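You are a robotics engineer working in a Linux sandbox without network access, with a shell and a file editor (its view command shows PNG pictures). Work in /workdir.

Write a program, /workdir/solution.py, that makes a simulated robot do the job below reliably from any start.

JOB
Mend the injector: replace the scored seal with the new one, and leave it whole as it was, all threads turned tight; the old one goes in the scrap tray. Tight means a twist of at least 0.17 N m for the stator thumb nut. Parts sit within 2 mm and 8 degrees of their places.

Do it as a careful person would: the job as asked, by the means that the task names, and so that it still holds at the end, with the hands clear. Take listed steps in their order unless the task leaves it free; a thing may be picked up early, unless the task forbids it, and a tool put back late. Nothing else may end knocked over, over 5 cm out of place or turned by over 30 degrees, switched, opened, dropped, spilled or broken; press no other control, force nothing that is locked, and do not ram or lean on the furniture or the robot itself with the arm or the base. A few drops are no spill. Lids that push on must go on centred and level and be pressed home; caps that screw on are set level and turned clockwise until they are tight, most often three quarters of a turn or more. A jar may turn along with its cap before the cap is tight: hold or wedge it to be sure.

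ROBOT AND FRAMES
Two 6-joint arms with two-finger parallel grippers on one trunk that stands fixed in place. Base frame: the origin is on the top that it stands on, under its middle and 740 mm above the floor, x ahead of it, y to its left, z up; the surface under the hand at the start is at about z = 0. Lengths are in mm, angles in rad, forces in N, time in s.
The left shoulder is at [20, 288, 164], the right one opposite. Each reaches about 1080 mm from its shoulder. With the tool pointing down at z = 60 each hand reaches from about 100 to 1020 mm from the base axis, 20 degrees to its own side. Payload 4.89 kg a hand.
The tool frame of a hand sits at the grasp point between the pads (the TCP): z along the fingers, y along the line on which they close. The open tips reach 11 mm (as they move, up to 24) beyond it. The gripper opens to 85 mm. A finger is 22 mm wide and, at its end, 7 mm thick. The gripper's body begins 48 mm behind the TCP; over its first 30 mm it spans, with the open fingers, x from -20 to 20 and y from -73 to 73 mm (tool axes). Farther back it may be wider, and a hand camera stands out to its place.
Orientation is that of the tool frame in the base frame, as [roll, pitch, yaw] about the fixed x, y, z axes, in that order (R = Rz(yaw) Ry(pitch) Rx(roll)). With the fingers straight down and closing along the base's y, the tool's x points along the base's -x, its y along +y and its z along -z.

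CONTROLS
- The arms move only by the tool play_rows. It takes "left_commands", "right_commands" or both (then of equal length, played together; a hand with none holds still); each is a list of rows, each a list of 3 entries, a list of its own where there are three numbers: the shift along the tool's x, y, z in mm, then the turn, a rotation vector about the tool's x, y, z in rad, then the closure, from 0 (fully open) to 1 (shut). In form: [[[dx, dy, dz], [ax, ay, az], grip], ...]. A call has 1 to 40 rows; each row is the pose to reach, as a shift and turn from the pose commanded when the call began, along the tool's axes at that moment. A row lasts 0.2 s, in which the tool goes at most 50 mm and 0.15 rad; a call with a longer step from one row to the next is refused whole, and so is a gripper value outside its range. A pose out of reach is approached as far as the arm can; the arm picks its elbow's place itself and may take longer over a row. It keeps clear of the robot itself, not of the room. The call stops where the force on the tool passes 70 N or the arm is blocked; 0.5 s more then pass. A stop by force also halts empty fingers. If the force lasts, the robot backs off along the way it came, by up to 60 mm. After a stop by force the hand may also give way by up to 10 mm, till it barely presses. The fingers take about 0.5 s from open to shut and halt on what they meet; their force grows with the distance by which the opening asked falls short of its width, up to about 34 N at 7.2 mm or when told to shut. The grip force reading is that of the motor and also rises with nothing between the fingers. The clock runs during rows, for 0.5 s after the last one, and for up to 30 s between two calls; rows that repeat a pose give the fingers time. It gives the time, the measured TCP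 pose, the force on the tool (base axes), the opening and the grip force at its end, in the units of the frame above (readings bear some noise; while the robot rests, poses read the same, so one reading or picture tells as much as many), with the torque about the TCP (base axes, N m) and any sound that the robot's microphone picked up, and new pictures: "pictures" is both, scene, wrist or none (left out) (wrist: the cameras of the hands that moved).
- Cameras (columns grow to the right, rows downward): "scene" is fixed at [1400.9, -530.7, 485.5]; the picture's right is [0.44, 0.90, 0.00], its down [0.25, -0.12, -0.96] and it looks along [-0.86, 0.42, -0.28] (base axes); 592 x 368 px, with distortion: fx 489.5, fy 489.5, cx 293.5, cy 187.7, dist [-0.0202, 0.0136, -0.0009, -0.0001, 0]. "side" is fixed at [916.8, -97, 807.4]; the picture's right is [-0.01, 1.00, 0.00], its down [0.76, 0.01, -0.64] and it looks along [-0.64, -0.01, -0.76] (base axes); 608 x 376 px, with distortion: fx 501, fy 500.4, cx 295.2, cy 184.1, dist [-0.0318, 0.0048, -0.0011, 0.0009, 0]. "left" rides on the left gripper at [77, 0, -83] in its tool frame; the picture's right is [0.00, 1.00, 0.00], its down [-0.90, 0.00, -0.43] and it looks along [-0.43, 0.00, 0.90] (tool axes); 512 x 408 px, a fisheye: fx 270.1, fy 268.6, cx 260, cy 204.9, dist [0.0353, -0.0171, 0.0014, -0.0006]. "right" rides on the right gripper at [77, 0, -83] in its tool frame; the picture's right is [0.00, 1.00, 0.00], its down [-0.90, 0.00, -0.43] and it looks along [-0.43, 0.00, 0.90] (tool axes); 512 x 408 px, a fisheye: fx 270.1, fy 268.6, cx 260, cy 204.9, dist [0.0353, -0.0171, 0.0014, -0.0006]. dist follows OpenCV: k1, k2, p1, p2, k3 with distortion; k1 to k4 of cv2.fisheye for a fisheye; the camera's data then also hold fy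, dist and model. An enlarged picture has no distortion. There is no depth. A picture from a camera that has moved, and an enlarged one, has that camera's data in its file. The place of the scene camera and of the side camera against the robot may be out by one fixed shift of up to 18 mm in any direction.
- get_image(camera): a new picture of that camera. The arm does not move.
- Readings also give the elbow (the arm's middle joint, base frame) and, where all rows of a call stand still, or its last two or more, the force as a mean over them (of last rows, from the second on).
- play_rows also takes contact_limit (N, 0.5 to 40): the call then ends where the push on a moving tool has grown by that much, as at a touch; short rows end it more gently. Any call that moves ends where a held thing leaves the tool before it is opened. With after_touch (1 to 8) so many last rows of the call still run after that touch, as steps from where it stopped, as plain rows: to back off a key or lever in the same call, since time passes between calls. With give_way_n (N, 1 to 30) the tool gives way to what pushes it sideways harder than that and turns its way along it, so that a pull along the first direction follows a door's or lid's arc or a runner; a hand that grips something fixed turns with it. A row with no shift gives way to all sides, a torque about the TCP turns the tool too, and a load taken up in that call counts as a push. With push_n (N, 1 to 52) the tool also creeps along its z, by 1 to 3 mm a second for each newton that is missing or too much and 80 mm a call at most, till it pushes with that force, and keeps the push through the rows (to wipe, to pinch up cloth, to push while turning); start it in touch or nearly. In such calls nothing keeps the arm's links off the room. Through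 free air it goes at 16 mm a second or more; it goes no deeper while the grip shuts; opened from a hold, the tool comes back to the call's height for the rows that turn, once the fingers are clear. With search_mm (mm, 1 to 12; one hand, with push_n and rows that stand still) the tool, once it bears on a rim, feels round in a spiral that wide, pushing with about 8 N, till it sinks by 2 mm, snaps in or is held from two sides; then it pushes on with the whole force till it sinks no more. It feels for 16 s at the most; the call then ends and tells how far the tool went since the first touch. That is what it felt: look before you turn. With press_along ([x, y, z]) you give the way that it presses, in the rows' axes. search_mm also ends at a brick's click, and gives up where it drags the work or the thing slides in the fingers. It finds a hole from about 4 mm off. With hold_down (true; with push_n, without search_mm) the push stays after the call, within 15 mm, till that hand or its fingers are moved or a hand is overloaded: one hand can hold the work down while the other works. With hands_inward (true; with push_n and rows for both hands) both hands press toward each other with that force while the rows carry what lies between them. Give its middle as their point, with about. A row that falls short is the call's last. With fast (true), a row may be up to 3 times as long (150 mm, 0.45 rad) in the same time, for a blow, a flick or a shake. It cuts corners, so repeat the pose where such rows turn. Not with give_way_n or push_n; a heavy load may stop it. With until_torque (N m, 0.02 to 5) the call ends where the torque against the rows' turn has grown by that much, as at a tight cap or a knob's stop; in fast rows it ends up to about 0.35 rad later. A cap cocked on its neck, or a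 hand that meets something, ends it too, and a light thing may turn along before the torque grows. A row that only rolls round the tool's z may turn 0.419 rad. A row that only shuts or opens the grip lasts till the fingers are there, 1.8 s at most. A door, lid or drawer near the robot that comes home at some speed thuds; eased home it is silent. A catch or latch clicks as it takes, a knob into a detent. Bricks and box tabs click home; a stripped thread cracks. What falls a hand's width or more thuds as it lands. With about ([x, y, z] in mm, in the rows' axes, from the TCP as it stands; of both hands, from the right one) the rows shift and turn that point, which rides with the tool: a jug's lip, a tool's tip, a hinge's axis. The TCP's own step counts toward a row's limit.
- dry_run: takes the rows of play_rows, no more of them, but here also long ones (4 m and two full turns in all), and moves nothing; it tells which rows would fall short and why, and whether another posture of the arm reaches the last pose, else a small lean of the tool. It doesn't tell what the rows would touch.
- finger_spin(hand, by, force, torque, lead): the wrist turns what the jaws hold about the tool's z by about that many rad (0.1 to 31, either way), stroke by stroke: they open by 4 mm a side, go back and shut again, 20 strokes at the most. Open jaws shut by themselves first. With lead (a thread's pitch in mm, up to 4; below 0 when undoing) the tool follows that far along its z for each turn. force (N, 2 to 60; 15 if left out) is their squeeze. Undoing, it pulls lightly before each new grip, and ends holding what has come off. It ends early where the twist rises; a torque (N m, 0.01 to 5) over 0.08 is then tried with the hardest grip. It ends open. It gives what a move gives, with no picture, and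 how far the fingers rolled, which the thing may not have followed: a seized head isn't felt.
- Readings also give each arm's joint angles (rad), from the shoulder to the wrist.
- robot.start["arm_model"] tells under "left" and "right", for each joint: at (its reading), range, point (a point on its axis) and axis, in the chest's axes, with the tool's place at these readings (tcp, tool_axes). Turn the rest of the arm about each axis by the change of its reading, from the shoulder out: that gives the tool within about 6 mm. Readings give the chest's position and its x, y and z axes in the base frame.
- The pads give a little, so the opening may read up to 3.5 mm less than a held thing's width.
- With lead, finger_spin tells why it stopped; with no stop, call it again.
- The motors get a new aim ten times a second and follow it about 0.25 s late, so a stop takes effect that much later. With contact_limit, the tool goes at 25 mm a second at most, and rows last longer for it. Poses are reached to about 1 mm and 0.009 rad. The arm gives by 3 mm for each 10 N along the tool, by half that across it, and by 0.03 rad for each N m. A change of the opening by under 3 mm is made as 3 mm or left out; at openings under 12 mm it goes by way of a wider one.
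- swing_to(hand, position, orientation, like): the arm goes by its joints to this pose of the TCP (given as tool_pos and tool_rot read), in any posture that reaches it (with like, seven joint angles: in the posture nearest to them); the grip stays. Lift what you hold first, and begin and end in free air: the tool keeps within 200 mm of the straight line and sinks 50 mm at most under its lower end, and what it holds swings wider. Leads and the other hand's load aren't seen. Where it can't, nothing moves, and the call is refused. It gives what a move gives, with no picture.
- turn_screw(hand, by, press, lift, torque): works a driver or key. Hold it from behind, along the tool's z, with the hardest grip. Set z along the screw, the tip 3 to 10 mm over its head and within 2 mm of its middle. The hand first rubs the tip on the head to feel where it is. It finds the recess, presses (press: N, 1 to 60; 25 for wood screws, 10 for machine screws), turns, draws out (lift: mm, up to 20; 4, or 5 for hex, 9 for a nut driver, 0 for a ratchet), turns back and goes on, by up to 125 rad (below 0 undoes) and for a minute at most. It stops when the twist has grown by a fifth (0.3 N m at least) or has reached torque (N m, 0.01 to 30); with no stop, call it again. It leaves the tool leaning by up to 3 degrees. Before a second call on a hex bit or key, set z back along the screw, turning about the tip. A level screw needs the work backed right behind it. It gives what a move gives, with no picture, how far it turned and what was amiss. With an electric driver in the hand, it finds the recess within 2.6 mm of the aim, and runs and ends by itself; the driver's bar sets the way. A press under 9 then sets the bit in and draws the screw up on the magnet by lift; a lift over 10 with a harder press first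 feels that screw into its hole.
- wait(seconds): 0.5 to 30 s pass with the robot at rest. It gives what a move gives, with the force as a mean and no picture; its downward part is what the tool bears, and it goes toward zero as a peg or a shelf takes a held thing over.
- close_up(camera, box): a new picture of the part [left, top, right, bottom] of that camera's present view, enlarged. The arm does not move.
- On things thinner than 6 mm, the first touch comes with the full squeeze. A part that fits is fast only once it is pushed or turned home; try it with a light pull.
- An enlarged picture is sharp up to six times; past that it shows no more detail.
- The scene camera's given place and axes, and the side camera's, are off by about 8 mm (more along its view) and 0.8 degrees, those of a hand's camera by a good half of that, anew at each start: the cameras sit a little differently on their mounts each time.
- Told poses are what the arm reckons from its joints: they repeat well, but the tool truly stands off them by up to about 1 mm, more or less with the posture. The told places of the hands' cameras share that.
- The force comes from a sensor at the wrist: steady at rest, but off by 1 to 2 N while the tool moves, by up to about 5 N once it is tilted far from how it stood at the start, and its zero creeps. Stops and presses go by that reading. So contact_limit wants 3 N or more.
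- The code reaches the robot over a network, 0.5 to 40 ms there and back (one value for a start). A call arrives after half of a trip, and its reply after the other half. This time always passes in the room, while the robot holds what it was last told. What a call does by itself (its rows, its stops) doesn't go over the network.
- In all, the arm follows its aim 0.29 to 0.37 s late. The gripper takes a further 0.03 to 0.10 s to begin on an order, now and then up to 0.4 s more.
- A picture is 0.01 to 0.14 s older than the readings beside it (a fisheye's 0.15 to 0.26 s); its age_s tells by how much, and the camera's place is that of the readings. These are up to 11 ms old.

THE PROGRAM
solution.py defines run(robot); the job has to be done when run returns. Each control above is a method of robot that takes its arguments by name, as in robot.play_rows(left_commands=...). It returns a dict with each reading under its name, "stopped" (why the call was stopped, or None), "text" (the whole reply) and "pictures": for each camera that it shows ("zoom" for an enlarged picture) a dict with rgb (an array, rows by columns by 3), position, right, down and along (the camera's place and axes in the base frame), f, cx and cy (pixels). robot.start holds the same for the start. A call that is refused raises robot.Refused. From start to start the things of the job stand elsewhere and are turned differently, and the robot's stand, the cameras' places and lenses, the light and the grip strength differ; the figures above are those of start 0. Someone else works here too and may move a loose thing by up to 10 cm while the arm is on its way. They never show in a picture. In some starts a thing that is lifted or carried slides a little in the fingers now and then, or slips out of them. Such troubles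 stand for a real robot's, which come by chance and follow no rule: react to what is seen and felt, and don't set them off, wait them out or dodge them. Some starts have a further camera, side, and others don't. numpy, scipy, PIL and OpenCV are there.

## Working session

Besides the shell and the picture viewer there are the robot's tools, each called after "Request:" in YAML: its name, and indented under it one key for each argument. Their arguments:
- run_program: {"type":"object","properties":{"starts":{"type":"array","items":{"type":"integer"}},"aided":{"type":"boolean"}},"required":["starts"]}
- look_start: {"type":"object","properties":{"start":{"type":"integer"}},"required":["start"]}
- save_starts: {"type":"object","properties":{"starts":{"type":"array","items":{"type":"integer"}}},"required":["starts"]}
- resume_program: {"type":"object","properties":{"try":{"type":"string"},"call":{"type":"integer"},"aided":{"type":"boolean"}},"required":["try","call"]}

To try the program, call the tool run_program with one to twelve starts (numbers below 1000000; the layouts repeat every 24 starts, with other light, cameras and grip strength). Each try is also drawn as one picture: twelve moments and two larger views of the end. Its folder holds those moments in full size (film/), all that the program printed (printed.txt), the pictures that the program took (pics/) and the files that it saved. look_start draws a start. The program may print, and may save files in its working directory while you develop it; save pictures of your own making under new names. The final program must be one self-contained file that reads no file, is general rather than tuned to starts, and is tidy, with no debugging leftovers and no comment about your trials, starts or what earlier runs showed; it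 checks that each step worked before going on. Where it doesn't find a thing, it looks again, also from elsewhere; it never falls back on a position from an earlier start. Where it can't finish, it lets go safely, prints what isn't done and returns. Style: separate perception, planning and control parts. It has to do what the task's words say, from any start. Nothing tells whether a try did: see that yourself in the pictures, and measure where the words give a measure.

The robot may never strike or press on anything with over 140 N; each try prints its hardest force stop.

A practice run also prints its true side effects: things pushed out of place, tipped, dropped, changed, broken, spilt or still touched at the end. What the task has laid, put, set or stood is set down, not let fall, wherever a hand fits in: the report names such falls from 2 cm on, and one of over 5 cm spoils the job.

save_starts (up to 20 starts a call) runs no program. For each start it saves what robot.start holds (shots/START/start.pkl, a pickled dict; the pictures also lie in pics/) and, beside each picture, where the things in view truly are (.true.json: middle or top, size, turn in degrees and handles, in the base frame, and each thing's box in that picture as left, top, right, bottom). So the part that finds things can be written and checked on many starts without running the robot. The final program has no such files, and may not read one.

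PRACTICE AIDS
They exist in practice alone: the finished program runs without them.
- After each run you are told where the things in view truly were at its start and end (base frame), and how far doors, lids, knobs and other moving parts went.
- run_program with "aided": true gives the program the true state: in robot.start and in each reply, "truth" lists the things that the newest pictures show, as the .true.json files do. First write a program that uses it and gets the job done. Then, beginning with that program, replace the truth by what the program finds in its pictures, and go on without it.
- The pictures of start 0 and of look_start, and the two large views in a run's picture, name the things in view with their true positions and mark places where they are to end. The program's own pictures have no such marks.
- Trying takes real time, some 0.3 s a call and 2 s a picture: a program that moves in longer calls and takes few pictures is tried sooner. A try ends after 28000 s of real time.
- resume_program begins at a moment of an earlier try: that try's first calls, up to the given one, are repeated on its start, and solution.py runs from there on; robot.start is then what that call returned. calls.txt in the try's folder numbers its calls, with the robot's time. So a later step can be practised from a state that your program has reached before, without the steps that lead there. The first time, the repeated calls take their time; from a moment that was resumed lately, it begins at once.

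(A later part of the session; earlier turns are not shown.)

View /workdir/runs/017_start24/film.png

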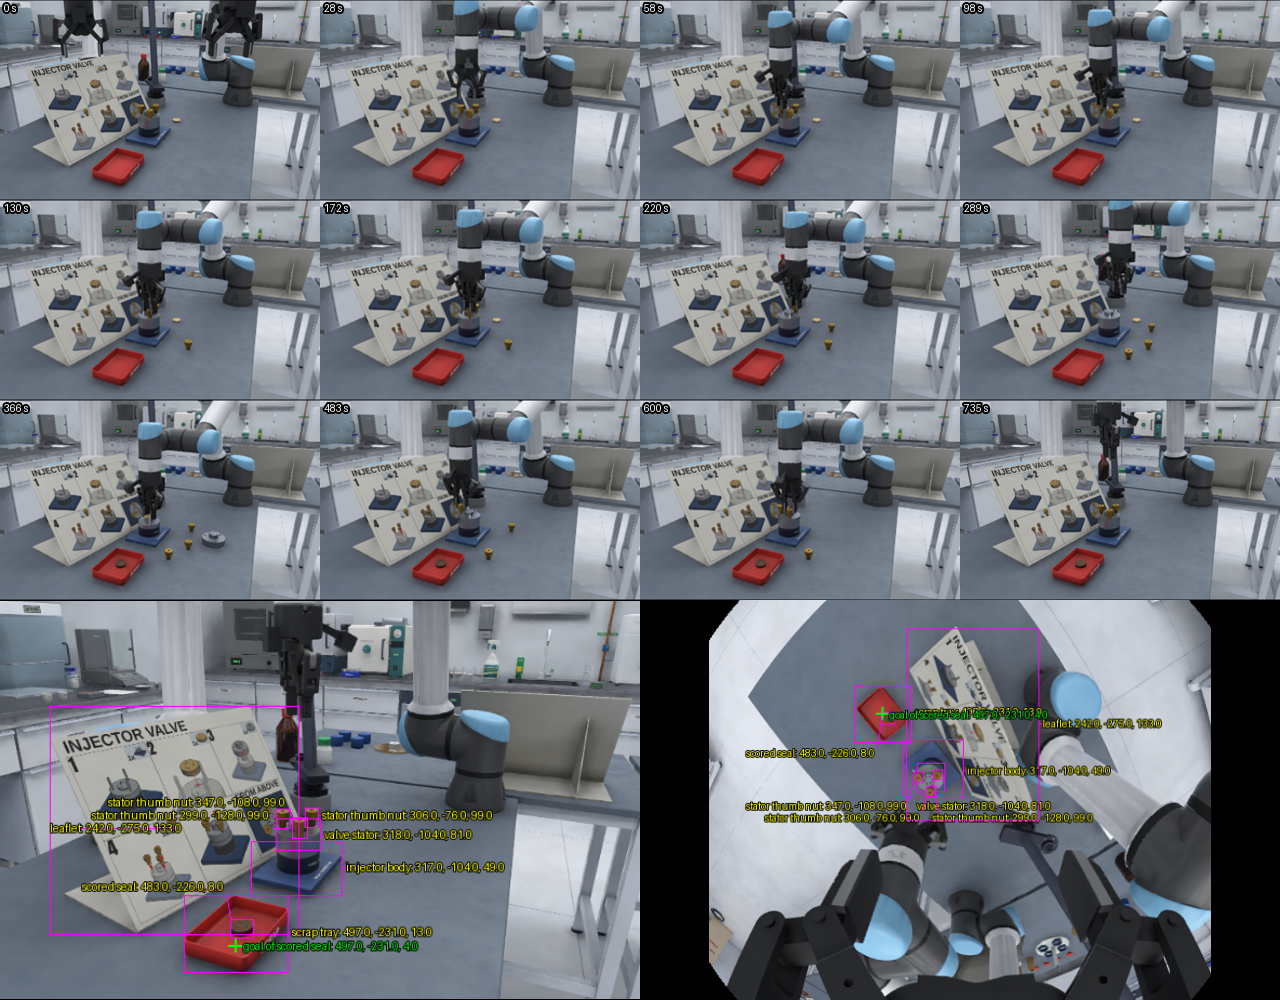

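```bash
cd /workdir && cp solution.py /workdir/data/sol_017.py; ls runs/017_start24 | head -50; cut -c1-210 runs/017_start24/printed.txt | head -230
```

```text
calls.txt
film
film.png
p004.pkl
p005.pkl
p010.pkl
p013.pkl
p016.pkl
p019.pkl
p022.pkl
p025.pkl
p054.pkl
p081.pkl
p108.pkl
p124.pkl
p134.pkl
p143.pkl
p146.pkl
p155.pkl
p159.pkl
p173.pkl
p176.pkl
p185.pkl
p189.pkl
p197.pkl
p200.pkl
p211.pkl
p215.pkl
p257.pkl
p268.pkl
p272.pkl
p299.pkl
p310.pkl
p314.pkl
p341.pkl
p344.pkl
p348.pkl
p351.pkl
pics
printed.txt
solution.py
#1 9 l move<survey [489.3, 27.1, 449.9] 28 F [0.4, 0.3, 0.4] Tz 0.0 w 85.1 0.1 
#2 10 l move<survey [475.7, 43.1, 444.7] 10 F [0.3, 0.0, 0.2] Tz -0.02 w 85.1 0.0 
#3 17 r move<survey [309.5, -240.5, 457.4] -74 F [0.0, -0.2, 0.4] Tz 0.01 w 85.1 0.1 
#4 get_image wide_view<survey
#5 get_image wide_view<survey
#6 22 r move<make_room<survey [267.0, -299.8, 675.2] -74 F [0.3, 0.8, -0.5] Tz -0.02 w 85.1 0.0 
#7 23 l jaws<calibrate_camera [475.7, 43.0, 444.6] 10 F [0.5, -0.2, 0.5] Tz -0.02 w 42.2 0.0 
#9 26 l move<travel<look_at<calibrate_camera [276.9, -99.4, 260.0] -8 F [0.4, 1.0, 0.4] Tz 0.01 w 42.5 0.0 
#10 close_up close_view<look_at<calibrate_camera
   measure INJECTOR_MARKS guess [ 321.5  -105.75    2.48] 0.0 -> [ 314.87 -110.62    2.48   -2.08] [-2. -2.] fit 0.95
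#12 28 l move<travel<look_at<calibrate_camera [314.6, -110.5, 164.4] -8 F [0.6, 0.6, 0.9] Tz 0.01 w 42.2 0.1 
#13 close_up close_view<look_at<calibrate_camera
   measure INJECTOR_MARKS guess [ 314.87 -110.62    2.48] 0.0 -> [ 313.87 -110.03    2.48   -2.1 ] [ 2. -0.] fit 0.86
#15 32 l move<travel<look_at<calibrate_camera [309.6, -160.2, 209.6] 84 F [-0.5, 0.6, 0.0] Tz 0.02 w 42.5 0.1 
#16 close_up close_view<look_at<calibrate_camera
   measure INJECTOR_MARKS guess [ 314.87 -110.62    2.48] 0.0 -> [ 324.1  -106.3     2.48   -1.45] [ 5. -2.] fit 0.98
#18 36 l move<travel<look_at<calibrate_camera [354.8, -113.2, 165.0] 175 F [-0.2, 0.7, 0.9] Tz 0.0 w 42.2 0.1 
#19 close_up close_view<look_at<calibrate_camera
   measure INJECTOR_MARKS guess [ 314.87 -110.62    2.48] 0.0 -> [319.88 -97.73   2.48  -1.79] [2. 3.] fit 0.87
#21 40 l move<travel<look_at<calibrate_camera [313.8, -135.5, 199.6] -93 F [1.2, 0.9, 0.4] Tz -0.01 w 42.5 0.1 
#22 close_up close_view<look_at<calibrate_camera
   measure INJECTOR_MARKS guess [ 314.87 -110.62    2.48] 0.0 -> [ 311.46 -101.43    2.48   -2.38] [-1. -3.] fit 0.89
   calibrate [-6.2  -2.33 -1.92 -5.59 -1.32 -3.71] [ 317.36 -104.23    2.48] 0.09994751806646751
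#24 42 l move<travel<look_at<sight_injector<remove_nut [319.6, -59.0, 180.0] -93 F [-0.3, -0.1, 0.5] Tz 0.0 w 42.2 0.0 
#25 close_up close_view<look_at<sight_injector<remove_nut
   measure PORT_MARKS guess [ 317.36 -104.23    2.48] 100.0 -> [ 317.07 -103.84    2.48  100.  ] [0. 0.] fit 1.00
#27 44 l move<travel<close_on<remove_nut [298.5, -127.5, 179.7] -93 F [0.6, -0.2, 0.2] Tz 0.0 w 35.9 0.0 
#28 45 l move<settle<close_on<remove_nut [298.3, -127.0, 142.1] -93 F [0.6, -0.1, 1.3] Tz 0.01 w 35.9 0.0 
#29 46 l move<settle<close_on<remove_nut [299.3, -127.5, 141.9] -93 F [0.1, 0.1, 0.5] Tz 0.01 w 35.9 0.0 
#30 48 l move<settle<close_on<remove_nut [298.3, -127.4, 142.0] -93 F [-0.2, 0.3, 0.1] Tz 0.01 w 35.9 0.0 
#31 49 l feel<close_on<remove_nut [298.4, -127.1, 126.6] -93 F [-0.1, 0.1, 0.4] Tz 0.01 w 35.9 0.0 
#32 50 l jaws<close_on<remove_nut [298.7, -127.1, 126.8] -93 F [2.0, 0.4, 2.5] Tz 0.03 w 24.1 41.4 
#33 58 l wind<remove_nut [298.6, -127.3, 127.6] -68 F [1.3, 4.1, 0.6] Tz -0.01 w 23.3 17.9 
#34 66 l wind<remove_nut [298.7, -127.3, 128.4] -69 F [1.8, 3.8, 1.6] Tz -0.02 w 23.3 16.2 
#35 74 l wind<remove_nut [298.8, -127.3, 129.0] -68 F [-0.1, -0.4, 0.0] Tz -0.02 w 23.3 16.8 
#36 82 l wind<remove_nut [298.8, -127.5, 130.5] -69 F [0.1, -0.4, 0.3] Tz -0.01 w 23.3 16.2 
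#37 90 l wind<remove_nut [298.7, -127.6, 131.1] -69 F [0.4, -0.1, 0.7] Tz 0.0 w 23.3 16.3 
#38 98 l wind<remove_nut [298.8, -127.6, 132.1] -68 F [-0.2, -0.2, 0.8] Tz 0.0 w 23.3 16.5 
#39 99 l jaws<remove_nut [298.8, -127.6, 132.1] -69 F [0.4, 0.4, 0.8] Tz 0.0 w 23.3 41.7 
#40 100 l feel<remove_nut [298.8, -127.6, 132.1] -69 F [0.1, 0.1, 0.2] Tz 0.0 w 23.3 41.0 stopped in row 3 (left hand): the force on the tool changed by as much as was asked; the commanded pose now li
#41 102 l strain<remove_nut [298.8, -127.6, 132.1] -69 F [0.4, 0.0, 0.6] Tz 0.01 w 23.3 41.5 
#42 110 l wind<remove_nut [298.7, -127.8, 132.6] -69 F [0.4, -0.3, -0.5] Tz 0.01 w 23.3 16.5 
#43 111 l jaws<remove_nut [298.7, -127.8, 132.6] -69 F [0.1, 0.1, -0.1] Tz 0.01 w 23.3 40.8 
#44 112 l feel<remove_nut [298.6, -127.7, 144.6] -69 F [0.2, 0.1, -0.5] Tz -0.01 w 23.3 41.5 
#45 114 l move<withdraw<remove_nut [298.7, -127.9, 180.2] -69 F [0.8, 0.3, -0.9] Tz 0.0 w 23.3 41.2 
#47 116 l move<travel<lower<set_aside<remove_nut [439.5, 0.1, 180.0] -66 F [-0.4, -0.1, -0.4] Tz 0.01 w 23.3 41.0 
#48 118 l move<lower<set_aside<remove_nut [439.6, -0.1, 54.1] -66 F [0.8, 0.1, 0.0] Tz 0.02 w 23.3 41.2 
#49 121 l feel<lower<set_aside<remove_nut [439.4, -0.3, 42.3] -66 F [0.0, 0.8, 1.3] Tz 0.02 w 23.3 41.3 stopped in row 11 (left hand): the force on the tool changed by as much as was asked; the commanded pose n
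#50 122 l jaws<release<lower<set_aside<remove_nut [439.4, -0.3, 42.3] -66 F [0.1, 0.6, 0.6] Tz 0.02 w 36.3 0.0 
#51 124 l move<withdraw<lower<set_aside<remove_nut [439.4, -0.1, 180.3] -66 F [0.5, 0.3, -0.4] Tz 0.0 w 36.3 0.1 
#53 126 l move<travel<look_at<sight_injector<remove_nut [298.0, -63.0, 179.9] -66 F [1.0, 0.1, 0.5] Tz 0.0 w 36.3 0.1 
#54 close_up close_view<look_at<sight_injector<remove_nut
   measure PORT_MARKS guess [ 317.07 -103.84    2.48] 100.0 -> [ 317.41 -104.09    2.48  100.  ] [0. 0.] fit 1.00
#56 127 l move<travel<close_on<remove_nut [346.8, -107.9, 180.3] -66 F [-0.1, 0.4, 0.3] Tz -0.02 w 36.3 0.0 
#57 129 l move<settle<close_on<remove_nut [346.8, -108.1, 141.9] -66 F [0.6, -0.2, 0.5] Tz 0.01 w 36.3 0.1 
#58 130 l feel<close_on<remove_nut [347.0, -108.3, 126.7] -66 F [0.4, 0.4, 0.2] Tz 0.01 w 36.3 0.0 
#59 131 l jaws<close_on<remove_nut [346.9, -108.4, 126.9] -66 F [0.5, 0.7, 1.5] Tz 0.08 w 24.1 41.2 
#60 139 l wind<remove_nut [346.9, -108.3, 127.7] -64 F [-0.1, -0.1, 0.4] Tz 0.0 w 23.3 18.4 
#61 147 l wind<remove_nut [347.1, -108.4, 128.6] -63 F [0.1, -0.1, 0.4] Tz -0.03 w 23.3 16.9 
#62 156 l wind<remove_nut [347.0, -108.2, 129.1] -64 F [-0.5, 0.4, 0.2] Tz -0.04 w 23.3 16.9 
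#63 164 l wind<remove_nut [347.0, -108.4, 130.2] -64 F [0.9, 0.1, 0.4] Tz -0.03 w 23.3 16.0 
#64 172 l wind<remove_nut [347.1, -108.2, 131.0] -64 F [0.5, 0.8, 0.1] Tz -0.01 w 23.3 17.0 
#65 180 l wind<remove_nut [347.3, -108.3, 131.8] -64 F [0.2, 0.2, -0.5] Tz 0.0 w 23.3 16.7 
#66 181 l jaws<remove_nut [347.3, -108.3, 131.8] -64 F [0.2, 0.4, -0.2] Tz 0.0 w 23.3 41.8 
#67 182 l feel<remove_nut [347.3, -108.3, 131.8] -64 F [0.2, 0.8, -0.4] Tz 0.02 w 23.3 42.0 stopped in row 3 (left hand): the force on the tool changed by as much as was asked; the commanded pose now li
#68 183 l strain<remove_nut [347.3, -108.3, 131.8] -64 F [0.7, 0.2, -0.6] Tz 0.01 w 23.3 41.1 
#69 191 l wind<remove_nut [347.0, -108.6, 133.1] -64 F [0.2, 0.1, -0.4] Tz 0.01 w 23.3 17.1 
#70 192 l jaws<remove_nut [347.0, -108.6, 133.1] -64 F [0.2, 0.1, 0.0] Tz 0.0 w 23.3 41.1 
#71 194 l feel<remove_nut [346.9, -108.4, 145.6] -64 F [0.6, 0.5, -1.1] Tz 0.0 w 23.3 41.6 
#72 196 l move<withdraw<remove_nut [346.9, -108.3, 180.2] -64 F [0.7, 0.5, -0.5] Tz 0.01 w 23.3 41.0 
#74 198 l move<travel<lower<set_aside<remove_nut [319.5, 59.6, 179.9] -68 F [1.2, -0.1, -0.6] Tz 0.01 w 23.3 40.7 
#75 200 l move<lower<set_aside<remove_nut [319.7, 59.9, 54.6] -68 F [0.3, -0.2, -0.5] Tz 0.02 w 23.3 41.7 
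#76 202 l feel<lower<set_aside<remove_nut [319.9, 59.7, 43.1] -68 F [0.0, 0.4, 0.4] Tz 0.01 w 23.3 41.2 stopped in row 11 (left hand): the force on the tool changed by as much as was asked; the commanded pose n
#77 203 l jaws<release<lower<set_aside<remove_nut [319.9, 59.7, 43.0] -68 F [0.4, 0.5, 0.5] Tz 0.02 w 36.3 0.1 
#78 205 l move<withdraw<lower<set_aside<remove_nut [319.2, 60.0, 180.2] -68 F [0.2, -0.3, 0.1] Tz 0.0 w 36.3 0.0 
#80 207 l move<travel<look_at<sight_injector<remove_nut [300.0, -62.9, 180.1] -68 F [0.7, 0.3, 0.3] Tz 0.01 w 36.3 0.0 
#81 close_up close_view<look_at<sight_injector<remove_nut
   measure PORT_MARKS guess [ 317.41 -104.09    2.48] 100.0 -> [ 317.19 -104.26    2.48  100.  ] [0. 0.] fit 1.00
#83 208 l move<travel<close_on<remove_nut [305.9, -76.8, 179.2] -68 F [0.4, 0.5, 0.6] Tz 0.01 w 36.3 0.1 
#84 210 l move<settle<close_on<remove_nut [305.8, -76.6, 141.3] -68 F [0.6, 0.6, 0.4] Tz 0.0 w 36.3 0.0 
#85 211 l feel<close_on<remove_nut [305.6, -76.7, 126.3] -68 F [1.0, 0.8, 0.7] Tz 0.02 w 36.3 0.1 
#86 212 l jaws<close_on<remove_nut [305.9, -76.6, 126.5] -68 F [0.8, 2.1, 2.0] Tz -0.02 w 24.1 41.0 
#87 220 l wind<remove_nut [305.9, -76.2, 127.0] -65 F [-0.8, -0.3, 0.7] Tz -0.03 w 23.3 17.9 
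#88 229 l wind<remove_nut [306.1, -76.4, 128.6] -65 F [-0.1, 0.3, 0.4] Tz -0.01 w 23.3 16.6 
#89 237 l wind<remove_nut [306.2, -76.4, 129.0] -65 F [0.3, 0.3, 0.6] Tz 0.0 w 23.3 16.5 
#90 245 l wind<remove_nut [306.0, -76.3, 129.9] -65 F [-0.1, 0.5, 1.0] Tz -0.01 w 23.3 16.5 
#91 253 l wind<remove_nut [305.9, -76.3, 131.3] -65 F [0.2, 0.1, 0.2] Tz -0.02 w 23.3 16.8 
#92 261 l wind<remove_nut [306.1, -76.4, 131.8] -65 F [0.8, 0.0, -0.1] Tz -0.03 w 23.3 17.1 
#93 262 l jaws<remove_nut [306.1, -76.4, 131.8] -65 F [0.9, 0.1, -0.1] Tz -0.01 w 23.3 40.8 
#94 264 l feel<remove_nut [306.1, -76.4, 131.8] -65 F [0.7, 0.4, -0.8] Tz -0.01 w 23.3 41.2 stopped in row 3 (left hand): the force on the tool changed by as much as was asked; the commanded pose now li
#95 265 l strain<remove_nut [306.1, -76.4, 131.8] -65 F [0.8, 0.3, -0.3] Tz -0.02 w 23.3 41.1 
#96 273 l wind<remove_nut [305.8, -76.5, 132.8] -65 F [0.0, 0.0, 0.3] Tz 0.0 w 23.3 17.0 
#97 274 l jaws<remove_nut [305.8, -76.5, 132.7] -65 F [0.0, 0.3, 0.3] Tz 0.0 w 23.3 41.5 
#98 276 l feel<remove_nut [305.6, -76.4, 145.3] -65 F [0.8, 0.0, -0.6] Tz 0.0 w 23.3 41.1 
#99 277 l move<withdraw<remove_nut [305.7, -76.4, 180.0] -65 F [0.2, 0.5, -1.1] Tz 0.0 w 23.3 41.4 
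#101 279 l move<travel<lower<set_aside<remove_nut [480.0, -79.5, 179.7] -70 F [0.8, 0.7, -0.6] Tz 0.02 w 23.3 40.9 
#102 281 l move<lower<set_aside<remove_nut [479.9, -79.9, 54.3] -70 F [1.1, 0.4, 0.3] Tz 0.0 w 23.3 41.6 
#103 284 l feel<lower<set_aside<remove_nut [479.6, -80.0, 42.5] -70 F [0.2, 0.0, 1.2] Tz 0.01 w 23.3 40.8 stopped in row 11 (left hand): the force on the tool changed by as much as was asked; the commanded pose
#104 285 l jaws<release<lower<set_aside<remove_nut [479.6, -80.0, 42.4] -70 F [-0.1, 0.0, 0.5] Tz 0.01 w 36.3 0.1 
#105 287 l move<withdraw<lower<set_aside<remove_nut [479.4, -79.9, 179.9] -70 F [0.3, 0.6, -0.5] Tz 0.0 w 36.3 0.1 
#107 289 l move<travel<look_at<sight_injector<grip_fitted<remove_stator [301.6, -62.2, 179.9] -70 F [0.6, -0.2, 0.1] Tz 0.02 w 36.3 0.1 
#108 close_up close_view<look_at<sight_injector<grip_fitted<remove_stator
   measure PORT_MARKS guess [ 317.19 -104.26    2.48] 100.0 -> [ 317.58 -104.23    2.48  100.  ] [0. 0.] fit 1.00
#110 290 l move<travel<close_on<grip_fitted<remove_stator [316.8, -102.0, 180.1] -68 F [0.4, 0.2, -0.2] Tz 0.01 w 42.5 0.1 
#111 292 l move<settle<close_on<grip_fitted<remove_stator [316.6, -102.1, 142.1] -68 F [0.5, 0.3, 0.2] Tz 0.02 w 42.5 0.0 
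#112 294 l feel<close_on<grip_fitted<remove_stator [316.4, -102.1, 110.0] -68 F [0.8, 0.2, 0.6] Tz 0.02 w 42.5 0.1 
#113 295 l jaws<close_on<grip_fitted<remove_stator [316.3, -102.0, 109.9] -68 F [-0.9, 0.8, 0.4] Tz 0.0 w 33.7 41.4 
#114 298 l feel<remove_stator [316.4, -101.7, 152.1] -68 F [0.3, 0.1, -5.1] Tz 0.0 w 33.7 42.4 
#115 299 l move<withdraw<remove_stator [316.2, -101.6, 180.0] -68 F [0.1, 0.6, -5.3] Tz 0.0 w 33.7 42.0 
#117 302 l move<travel<lower<set_aside<remove_stator [419.7, 102.7, 180.8] -74 F [0.7, -0.2, -5.0] Tz 0.01 w 33.7 42.7 
#118 304 l move<lower<set_aside<remove_stator [419.2, 102.7, 59.9] -74 F [0.3, 0.5, -4.4] Tz 0.02 w 33.7 41.7 
#119 307 l feel<lower<set_aside<remove_stator [418.7, 102.9, 47.9] -74 F [0.0, 0.4, -4.2] Tz 0.02 w 33.7 41.5 stopped in row 11 (left hand): the force on the tool changed by as much as was asked; the commanded 
#120 308 l jaws<release<lower<set_aside<remove_stator [419.1, 102.6, 47.7] -74 F [-0.1, 0.4, 0.5] Tz 0.02 w 42.2 0.1 
#121 310 l move<withdraw<lower<set_aside<remove_stator [419.0, 102.5, 179.9] -74 F [0.3, 0.4, -0.5] Tz 0.03 w 42.2 0.0 
#123 312 l move<travel<look_at<sight_injector<grip_fitted<scrap_old_seal [304.6, -61.3, 180.0] -74 F [0.2, 0.3, 0.5] Tz 0.0 w 42.2 0.0 
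#124 close_up close_view<look_at<sight_injector<grip_fitted<scrap_old_seal
   measure BODY_MARKS guess [ 317.58 -104.23    2.48] 0.0 -> [ 317.03 -103.81    2.48    0.  ] [0. 0.] fit 0.64
#126 314 l move<travel<close_on<grip_fitted<scrap_old_seal [315.7, -101.7, 179.1] -68 F [-0.1, 0.3, 0.5] Tz 0.02 w 42.2 0.1 
#127 315 l move<settle<close_on<grip_fitted<scrap_old_seal [315.9, -101.9, 142.0] -68 F [0.9, 0.5, 0.6] Tz 0.03 w 42.2 0.0 
#128 318 l feel<close_on<grip_fitted<scrap_old_seal [315.9, -101.5, 91.2] -68 F [-0.3, 0.0, 0.7] Tz 0.04 w 42.2 0.1 
#129 319 l jaws<close_on<grip_fitted<scrap_old_seal [316.1, -101.4, 91.5] -68 F [1.1, 0.6, 1.2] Tz 0.05 w 31.8 37.4 
#130 324 l feel<scrap_old_seal [315.6, -101.5, 128.4] -68 F [-0.2, -0.1, -0.6] Tz 0.0 w 31.8 37.7 
#131 325 l move<withdraw<scrap_old_seal [315.5, -101.5, 179.7] -68 F [0.0, -0.1, -1.1] Tz 0.02 w 31.8 37.2 
#133 327 l move<travel<sight_tray<scrap_old_seal [470.6, -191.5, 179.9] -68 F [-0.4, 0.9, -0.4] Tz 0.01 w 31.8 37.9 
#134 get_image wide_view<sight_tray<scrap_old_seal
#136 329 l move<travel<lower<scrap_old_seal [481.5, -222.5, 179.3] -62 F [0.2, 0.9, -0.4] Tz 0.01 w 31.8 37.5 
#137 330 l move<lower<scrap_old_seal [481.7, -222.3, 55.9] -62 F [0.5, 0.2, 0.7] Tz 0.01 w 31.8 37.4 
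#138 336 l feel<lower<scrap_old_seal [481.9, -222.5, 28.3] -62 F [0.4, -0.1, 0.9] Tz 0.01 w 31.8 37.6 stopped in row 22 (left hand): the force on the tool changed by as much as was asked; the commanded pose now
#139 337 l jaws<release<lower<scrap_old_seal [481.8, -222.5, 28.3] -62 F [0.5, 0.0, 0.4] Tz 0.01 w 42.2 0.0 
#140 339 l move<withdraw<lower<scrap_old_seal [481.7, -222.6, 179.8] -62 F [0.1, -0.3, -0.3] Tz -0.02 w 42.2 0.0 
#142 340 l move<travel<sight_tray<seal_in_tray<scrap_old_seal [477.7, -196.6, 180.2] -62 F [-0.2, 0.5, 0.1] Tz 0.02 w 42.2 0.1 
#143 get_image wide_view<sight_tray<seal_in_tray<scrap_old_seal
#145 343 l move<travel<look_at<sight<pick<fit_new_seal [199.7, 71.7, 180.0] -62 F [0.6, 0.3, -0.2] Tz 0.02 w 42.2 0.0 
#146 close_up close_view<look_at<sight<pick<fit_new_seal
   measure GROOVE_MARKS guess [221.2   32.57   0.  ] 9.0 -> [217.13  36.61   0.37   9.  ] [0. 0.] fit 1.00
#148 345 l move<travel<close_on<pick<fit_new_seal [215.7, 39.1, 180.0] -68 F [0.7, 0.6, 0.4] Tz 0.01 w 42.2 0.1 
#149 347 l move<settle<close_on<pick<fit_new_seal [216.3, 39.3, 37.2] -68 F [-0.1, 0.0, 0.5] Tz 0.02 w 42.2 0.0 
#150 348 l feel<close_on<pick<fit_new_seal [216.3, 39.1, 24.7] -68 F [-0.3, -0.7, 0.1] Tz 0.04 w 42.2 0.1 
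#151 349 l jaws<close_on<pick<fit_new_seal [216.2, 39.1, 24.7] -68 F [-0.2, 0.1, 0.7] Tz 0.03 w 31.8 37.4 
#152 351 l move<withdraw<pick<fit_new_seal [215.9, 39.6, 180.5] -68 F [-0.1, 0.6, -0.1] Tz 0.01 w 31.8 37.7 
#154 353 l move<travel<look_at<sight_injector<fit_new_seal [299.5, -62.3, 179.5] -68 F [-0.3, 0.7, -0.2] Tz 0.0 w 31.8 37.6 
#155 close_up close_view<look_at<sight_injector<fit_new_seal
   measure BODY_MARKS guess [ 317.03 -103.81    2.48] 0.0 -> [ 317.18 -103.62    2.48    0.  ] [0. 0.] fit 0.61
#157 355 l move<travel<mate<fit_new_seal [315.7, -101.5, 179.8] -68 F [0.2, 0.6, -0.3] Tz 0.0 w 31.8 37.5 
#158 356 l move<mate<fit_new_seal [316.0, -100.8, 140.6] -68 F [0.0, 0.7, 0.5] Tz 0.02 w 31.8 37.9 
#159 close_up close_view<check_grip<mate<fit_new_seal
   measure GROOVE_MARKS guess [ 316.96 -103.28    0.38] 124.9 -> [ 316.56 -103.41    0.39  123.95] [0. 4.] fit 0.96
#160 358 l move<settle<mate<fit_new_seal [316.0, -100.8, 140.8] -68 F [0.1, 0.8, -0.1] Tz 0.01 w 31.8 37.8 
#161 359 l move<settle<mate<fit_new_seal [317.0, -101.4, 140.9] -68 F [-0.3, 0.6, 0.5] Tz 0.02 w 31.8 37.4 
#162 360 l move<settle<mate<fit_new_seal [317.0, -101.4, 141.0] -68 F [0.1, 1.2, 0.4] Tz 0.02 w 31.8 37.6 
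#163 366 l feel<mate<fit_new_seal [316.8, -101.0, 93.9] -68 F [0.4, 0.4, 0.4] Tz 0.01 w 31.8 36.7 stopped in row 27 (left hand): the force on the tool changed by as much as was asked; the commanded pose now l
#164 368 l strain<fit_new_seal [316.7, -101.0, 93.9] -68 F [-1.0, 1.9, 8.3] Tz 0.03 w 31.8 37.6 
#165 369 l strain<fit_new_seal [316.4, -101.3, 92.0] -68 F [-1.6, 1.2, 10.6] Tz 0.03 w 31.8 37.1 
#166 370 l strain<fit_new_seal [316.4, -101.3, 91.5] -68 F [-2.7, 0.3, 14.7] Tz 0.04 w 31.8 37.5 
#167 372 l strain<fit_new_seal [316.5, -101.2, 91.4] -68 F [-3.7, 2.7, 21.6] Tz 0.03 w 31.8 37.8 
#168 374 l strain<fit_new_seal [316.4, -101.2, 91.4] -68 F [0.5, -2.9, 0.2] Tz 0.0 w 31.8 37.7 
#169 376 l jaws<release<fit_new_seal [316.4, -101.2, 91.3] -68 F [-0.3, 0.6, 0.3] Tz 0.01 w 41.4 0.0 
#170 377 l move<withdraw<fit_new_seal [316.4, -100.9, 180.5] -68 F [-0.1, -0.6, -0.2] Tz 0.01 w 41.4 0.2 
#172 379 l move<travel<look_at<fit_new_seal [300.2, -61.7, 150.4] -68 F [0.4, 0.5, 0.4] Tz 0.01 w 41.4 0.0 
#173 close_up close_view<look_at<fit_new_seal
   measure GROOVE_MARKS guess [ 317.18 -103.62    2.48] 76.0 -> [ 317.53 -104.19    2.48   74.9 ] [ 2. -5.] fit 1.00
#175 382 l move<travel<look_at<sight<pick<fit_stator [403.4, 141.9, 180.2] -68 F [0.1, -0.8, 0.6] Tz 0.02 w 41.4 0.1 
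#176 close_up close_view<look_at<sight<pick<fit_stator
   measure STATOR_MARKS guess [419.62 100.27   2.38] 38.0 -> [419.81 100.68   2.39  38.  ] [0. 0.] fit 0.93
#178 383 l move<travel<close_on<pick<fit_stator [419.4, 102.8, 180.1] -73 F [0.3, 0.8, 0.4] Tz 0.02 w 41.4 0.1 
#179 385 l move<settle<close_on<pick<fit_stator [419.1, 102.9, 66.1] -73 F [0.3, -0.2, 0.7] Tz 0.01 w 41.4 0.1 
#180 387 l feel<close_on<pick<fit_stator [419.4, 102.7, 48.4] -73 F [-0.5, 0.5, 0.7] Tz 0.01 w 41.4 0.0 
#181 388 l jaws<close_on<pick<fit_stator [419.1, 102.7, 48.4] -73 F [-1.7, -0.1, 1.5] Tz 0.0 w 33.7 40.6 
#182 390 l move<withdraw<pick<fit_stator [419.0, 103.2, 180.7] -73 F [-0.3, 0.1, -5.2] Tz 0.0 w 33.7 40.4 
#184 392 l move<travel<look_at<sight_injector<fit_stator [299.6, -61.8, 180.5] -68 F [-0.1, 0.7, -4.9] Tz 0.03 w 33.7 41.2 
#185 close_up close_view<look_at<sight_injector<fit_stator
   measure BODY_MARKS guess [ 317.18 -103.62    2.48] 0.0 -> [ 317.87 -104.      2.48    0.  ] [0. 0.] fit 0.52
#187 394 l move<travel<mate<fit_stator [317.0, -102.4, 179.5] -68 F [-0.4, 0.3, -5.1] Tz -0.01 w 33.7 40.7 
#188 395 l move<mate<fit_stator [317.0, -102.3, 164.9] -68 F [0.2, 0.4, -4.2] Tz 0.02 w 33.7 40.6 
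#189 close_up close_view<check_grip<mate<fit_stator
   measure PORT_MARKS guess [ 317.9  -104.25    2.48] 154.5 -> [ 317.2  -104.22    2.48  153.94] [ 1. -3.] fit 1.00
#190 396 l move<settle<mate<fit_stator [317.1, -102.3, 164.9] -68 F [0.1, 0.6, -4.3] Tz 0.03 w 33.7 40.7 
#191 398 l move<settle<mate<fit_stator [317.9, -101.9, 164.7] -68 F [-0.2, 0.6, -5.0] Tz 0.02 w 33.7 41.0 
#192 404 l feel<mate<fit_stator [317.2, -102.2, 110.1] -68 F [-0.4, -0.7, -4.7] Tz 0.01 w 33.7 40.5 stopped in row 30 (left hand): the force on the tool changed by as much as was asked; the commanded pose now l
#193 405 l jaws<release<fit_stator [318.2, -102.4, 110.4] -68 F [0.3, 0.2, 0.5] Tz 0.02 w 42.2 0.0 
#194 407 l move<withdraw<fit_stator [317.9, -102.1, 180.4] -68 F [-0.2, 0.0, -0.3] Tz -0.01 w 42.2 0.1 
#196 408 l move<travel<look_at<sight_injector<fit_stator [301.7, -62.6, 179.9] -68 F [0.0, -0.8, 1.0] Tz 0.03 w 42.2 0.0 
#197 close_up close_view<look_at<sight_injector<fit_stator
   measure PORT_MARKS guess [ 317.87 -104.      2.48] 100.0 -> [ 318.09 -104.01    2.49  100.  ] [0. 0.] fit 1.00
   measure PORT_MARKS guess [ 318.09 -104.01    2.49] 100.0 -> [ 317.92 -103.73    2.49   98.49] [ 1. -5.] fit 1.00
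#199 410 l move<travel<look_at<sight<pick<fit_nut [423.4, 41.7, 180.3] -68 F [0.1, -0.1, 0.5] Tz 0.0 w 42.2 0.1 
#200 close_up close_view<look_at<sight<pick<fit_nut
   measure BORE_MARKS guess [439.51  -0.15   0.05] 30.0 -> [439.96  -0.24   0.05  30.  ] [0. 0.] fit 1.00
#202 412 l move<travel<close_on<pick<fit_nut [440.5, -0.4, 180.2] -66 F [-0.2, 0.7, 1.0] Tz 0.02 w 35.9 0.0 
#203 414 l move<settle<close_on<pick<fit_nut [440.5, -0.4, 58.1] -66 F [0.4, 0.3, 0.4] Tz 0.01 w 35.9 0.1 
#204 415 l move<settle<close_on<pick<fit_nut [440.5, -0.4, 58.3] -66 F [0.9, 0.0, 0.2] Tz 0.02 w 35.9 0.0 
#205 416 l move<settle<close_on<pick<fit_nut [439.7, -0.4, 58.5] -66 F [0.7, -0.2, 0.1] Tz 0.02 w 35.9 0.1 
#206 418 l feel<close_on<pick<fit_nut [439.9, -0.4, 42.7] -66 F [0.1, -0.1, 0.5] Tz 0.0 w 35.9 0.0 
#207 419 l jaws<close_on<pick<fit_nut [439.8, -0.5, 42.8] -66 F [0.0, -0.7, 0.1] Tz 0.01 w 23.3 39.1 
#208 421 l move<withdraw<pick<fit_nut [439.5, 0.4, 180.4] -66 F [0.3, 0.3, -0.8] Tz -0.01 w 23.3 39.9 
#210 423 l move<travel<look_at<sight_injector<fit_nut [299.0, -62.7, 180.1] -66 F [0.3, 0.3, -0.5] Tz 0.01 w 23.3 39.7 
#211 close_up close_view<look_at<sight_injector<fit_nut
   measure PORT_MARKS guess [ 318.09 -104.01    2.49] 100.0 -> [ 317.97 -103.95    2.49  100.  ] [0. 0.] fit 1.00
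#213 424 l move<travel<mate<fit_nut [299.1, -126.9, 179.9] -69 F [-0.6, 0.3, -0.7] Tz 0.01 w 23.3 39.5 
#214 426 l move<mate<fit_nut [299.0, -127.4, 158.4] -69 F [0.3, 0.2, 0.1] Tz 0.02 w 23.3 39.3 
#215 close_up close_view<check_grip<mate<fit_nut
   measure BORE_MARKS guess [ 299.17 -127.15    0.01] 145.6 -> [ 298.63 -127.66    0.01  145.24] [-15.  -7.] fit 1.00
   measure BORE_MARKS guess [ 299.17 -127.15    0.01] 145.6 -> [ 298.75 -127.91    0.01  145.6 ] [0. 0.] fit 1.00
#216 427 l move<settle<mate<fit_nut [299.4, -126.6, 158.6] -69 F [0.2, -0.5, 0.0] Tz 0.02 w 23.3 39.8 
#217 428 l move<settle<mate<fit_nut [300.2, -126.7, 158.9] -69 F [0.3, 0.5, 0.0] Tz 0.0 w 23.3 40.1 
#218 430 l move<settle<mate<fit_nut [300.1, -126.7, 158.9] -69 F [0.3, 0.3, 0.4] Tz 0.02 w 23.3 39.8 
#219 433 l feel<mate<fit_nut [299.7, -127.5, 139.1] -69 F [-0.8, -0.2, -0.3] Tz 0.02 w 23.3 39.2 stopped in row 13 (left hand): the force on the tool changed by as much as was asked; the commanded pose now l
#220 434 l strain<mate<fit_nut [299.7, -127.6, 144.1] -69 F [0.0, 0.3, -0.6] Tz 0.0 w 23.3 39.9 
#221 436 l move<settle<mate<fit_nut [301.0, -126.9, 144.8] -69 F [0.1, 0.2, -1.0] Tz 0.0 w 23.3 39.9 
#222 437 l feel<mate<fit_nut [300.7, -127.6, 140.1] -69 F [-0.2, -0.4, 0.2] Tz 0.01 w 23.3 39.4 stopped in row 5 (left hand): the force on the tool changed by as much as was asked; the commanded pose now li
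#223 439 l strain<mate<fit_nut [300.6, -127.4, 145.2] -69 F [-0.3, 0.0, -0.9] Tz -0.02 w 23.3 39.1 
#224 440 l move<settle<mate<fit_nut [300.0, -126.2, 144.9] -69 F [-0.4, 0.0, -0.2] Tz -0.01 w 23.3 40.0 
#225 442 l move<settle<mate<fit_nut [300.6, -126.2, 145.2] -69 F [-0.2, 0.1, 0.0] Tz -0.01 w 23.3 39.0 
#226 443 l feel<mate<fit_nut [300.1, -126.6, 139.9] -69 F [-2.5, -1.5, 0.5] Tz 0.01 w 23.3 39.6 stopped in row 6 (left hand): the force on the tool changed by as much as was asked; the commanded pose now li
#227 445 l strain<mate<fit_nut [301.0, -126.3, 144.7] -69 F [-0.3, 0.6, 0.4] Tz 0.02 w 23.3 39.9 
#228 446 l move<settle<mate<fit_nut [300.1, -126.1, 144.7] -69 F [-0.4, 0.3, -0.4] Tz 0.02 w 23.3 39.9 
#229 448 l move<settle<mate<fit_nut [299.0, -126.7, 145.0] -69 F [0.5, 0.3, -0.3] Tz 0.01 w 23.3 39.7 
#230 449 l move<settle<mate<fit_nut [299.0, -126.6, 145.0] -69 F [0.8, 0.8, -0.5] Tz 0.01 w 23.3 39.6 
#231 451 l feel<mate<fit_nut [299.4, -126.9, 139.0] -69 F [-0.5, -0.9, -0.8] Tz 0.02 w 23.3 39.7 stopped in row 6 (left hand): the force on the tool changed by as much as was asked; the commanded pose now li
#232 453 l strain<mate<fit_nut [299.4, -126.0, 144.4] -69 F [-0.1, 0.8, -0.6] Tz -0.01 w 23.3 39.8 
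#233 454 l move<settle<mate<fit_nut [299.1, -126.9, 143.9] -69 F [-0.3, 0.4, -0.5] Tz -0.02 w 23.3 39.2 
#234 456 l feel<mate<fit_nut [298.7, -127.6, 133.1] -69 F [0.0, 0.0, 0.7] Tz 0.0 w 23.3 39.7 stopped in row 8 (left hand): the force on the tool changed by as much as was asked; the commanded pose now li
#235 457 l jaws<release<fit_nut [298.7, -127.6, 133.0] -69 F [-0.3, 0.2, 0.6] Tz 0.01 w 36.3 0.0 
#236 459 l wind<fit_nut [298.7, -127.8, 133.1] -68 F [-0.5, 0.9, 2.9] Tz 0.01 w 23.3 16.7 
#237 463 l wind<fit_nut [298.6, -127.5, 132.1] -39 F [-0.4, -4.0, 0.8] Tz 0.04 w 23.3 16.7 
#238 469 l wind<fit_nut [298.6, -127.0, 132.0] -68 F [0.0, 0.4, 3.2] Tz -0.01 w 23.3 16.9 
#239 474 l wind<fit_nut [298.2, -127.3, 131.0] -39 F [-2.9, -1.7, 1.0] Tz 0.04 w 23.3 16.3 
#240 479 l wind<fit_nut [298.6, -127.3, 130.8] -68 F [0.1, 0.0, -0.2] Tz 0.01 w 23.3 16.8 
#241 483 l wind<fit_nut [298.4, -127.6, 130.2] -39 F [-0.4, -2.4, -0.1] Tz 0.03 w 23.3 16.7 
#242 488 l wind<fit_nut [298.5, -127.1, 130.3] -68 F [-0.1, 0.1, 0.5] Tz -0.01 w 23.3 16.4 
```

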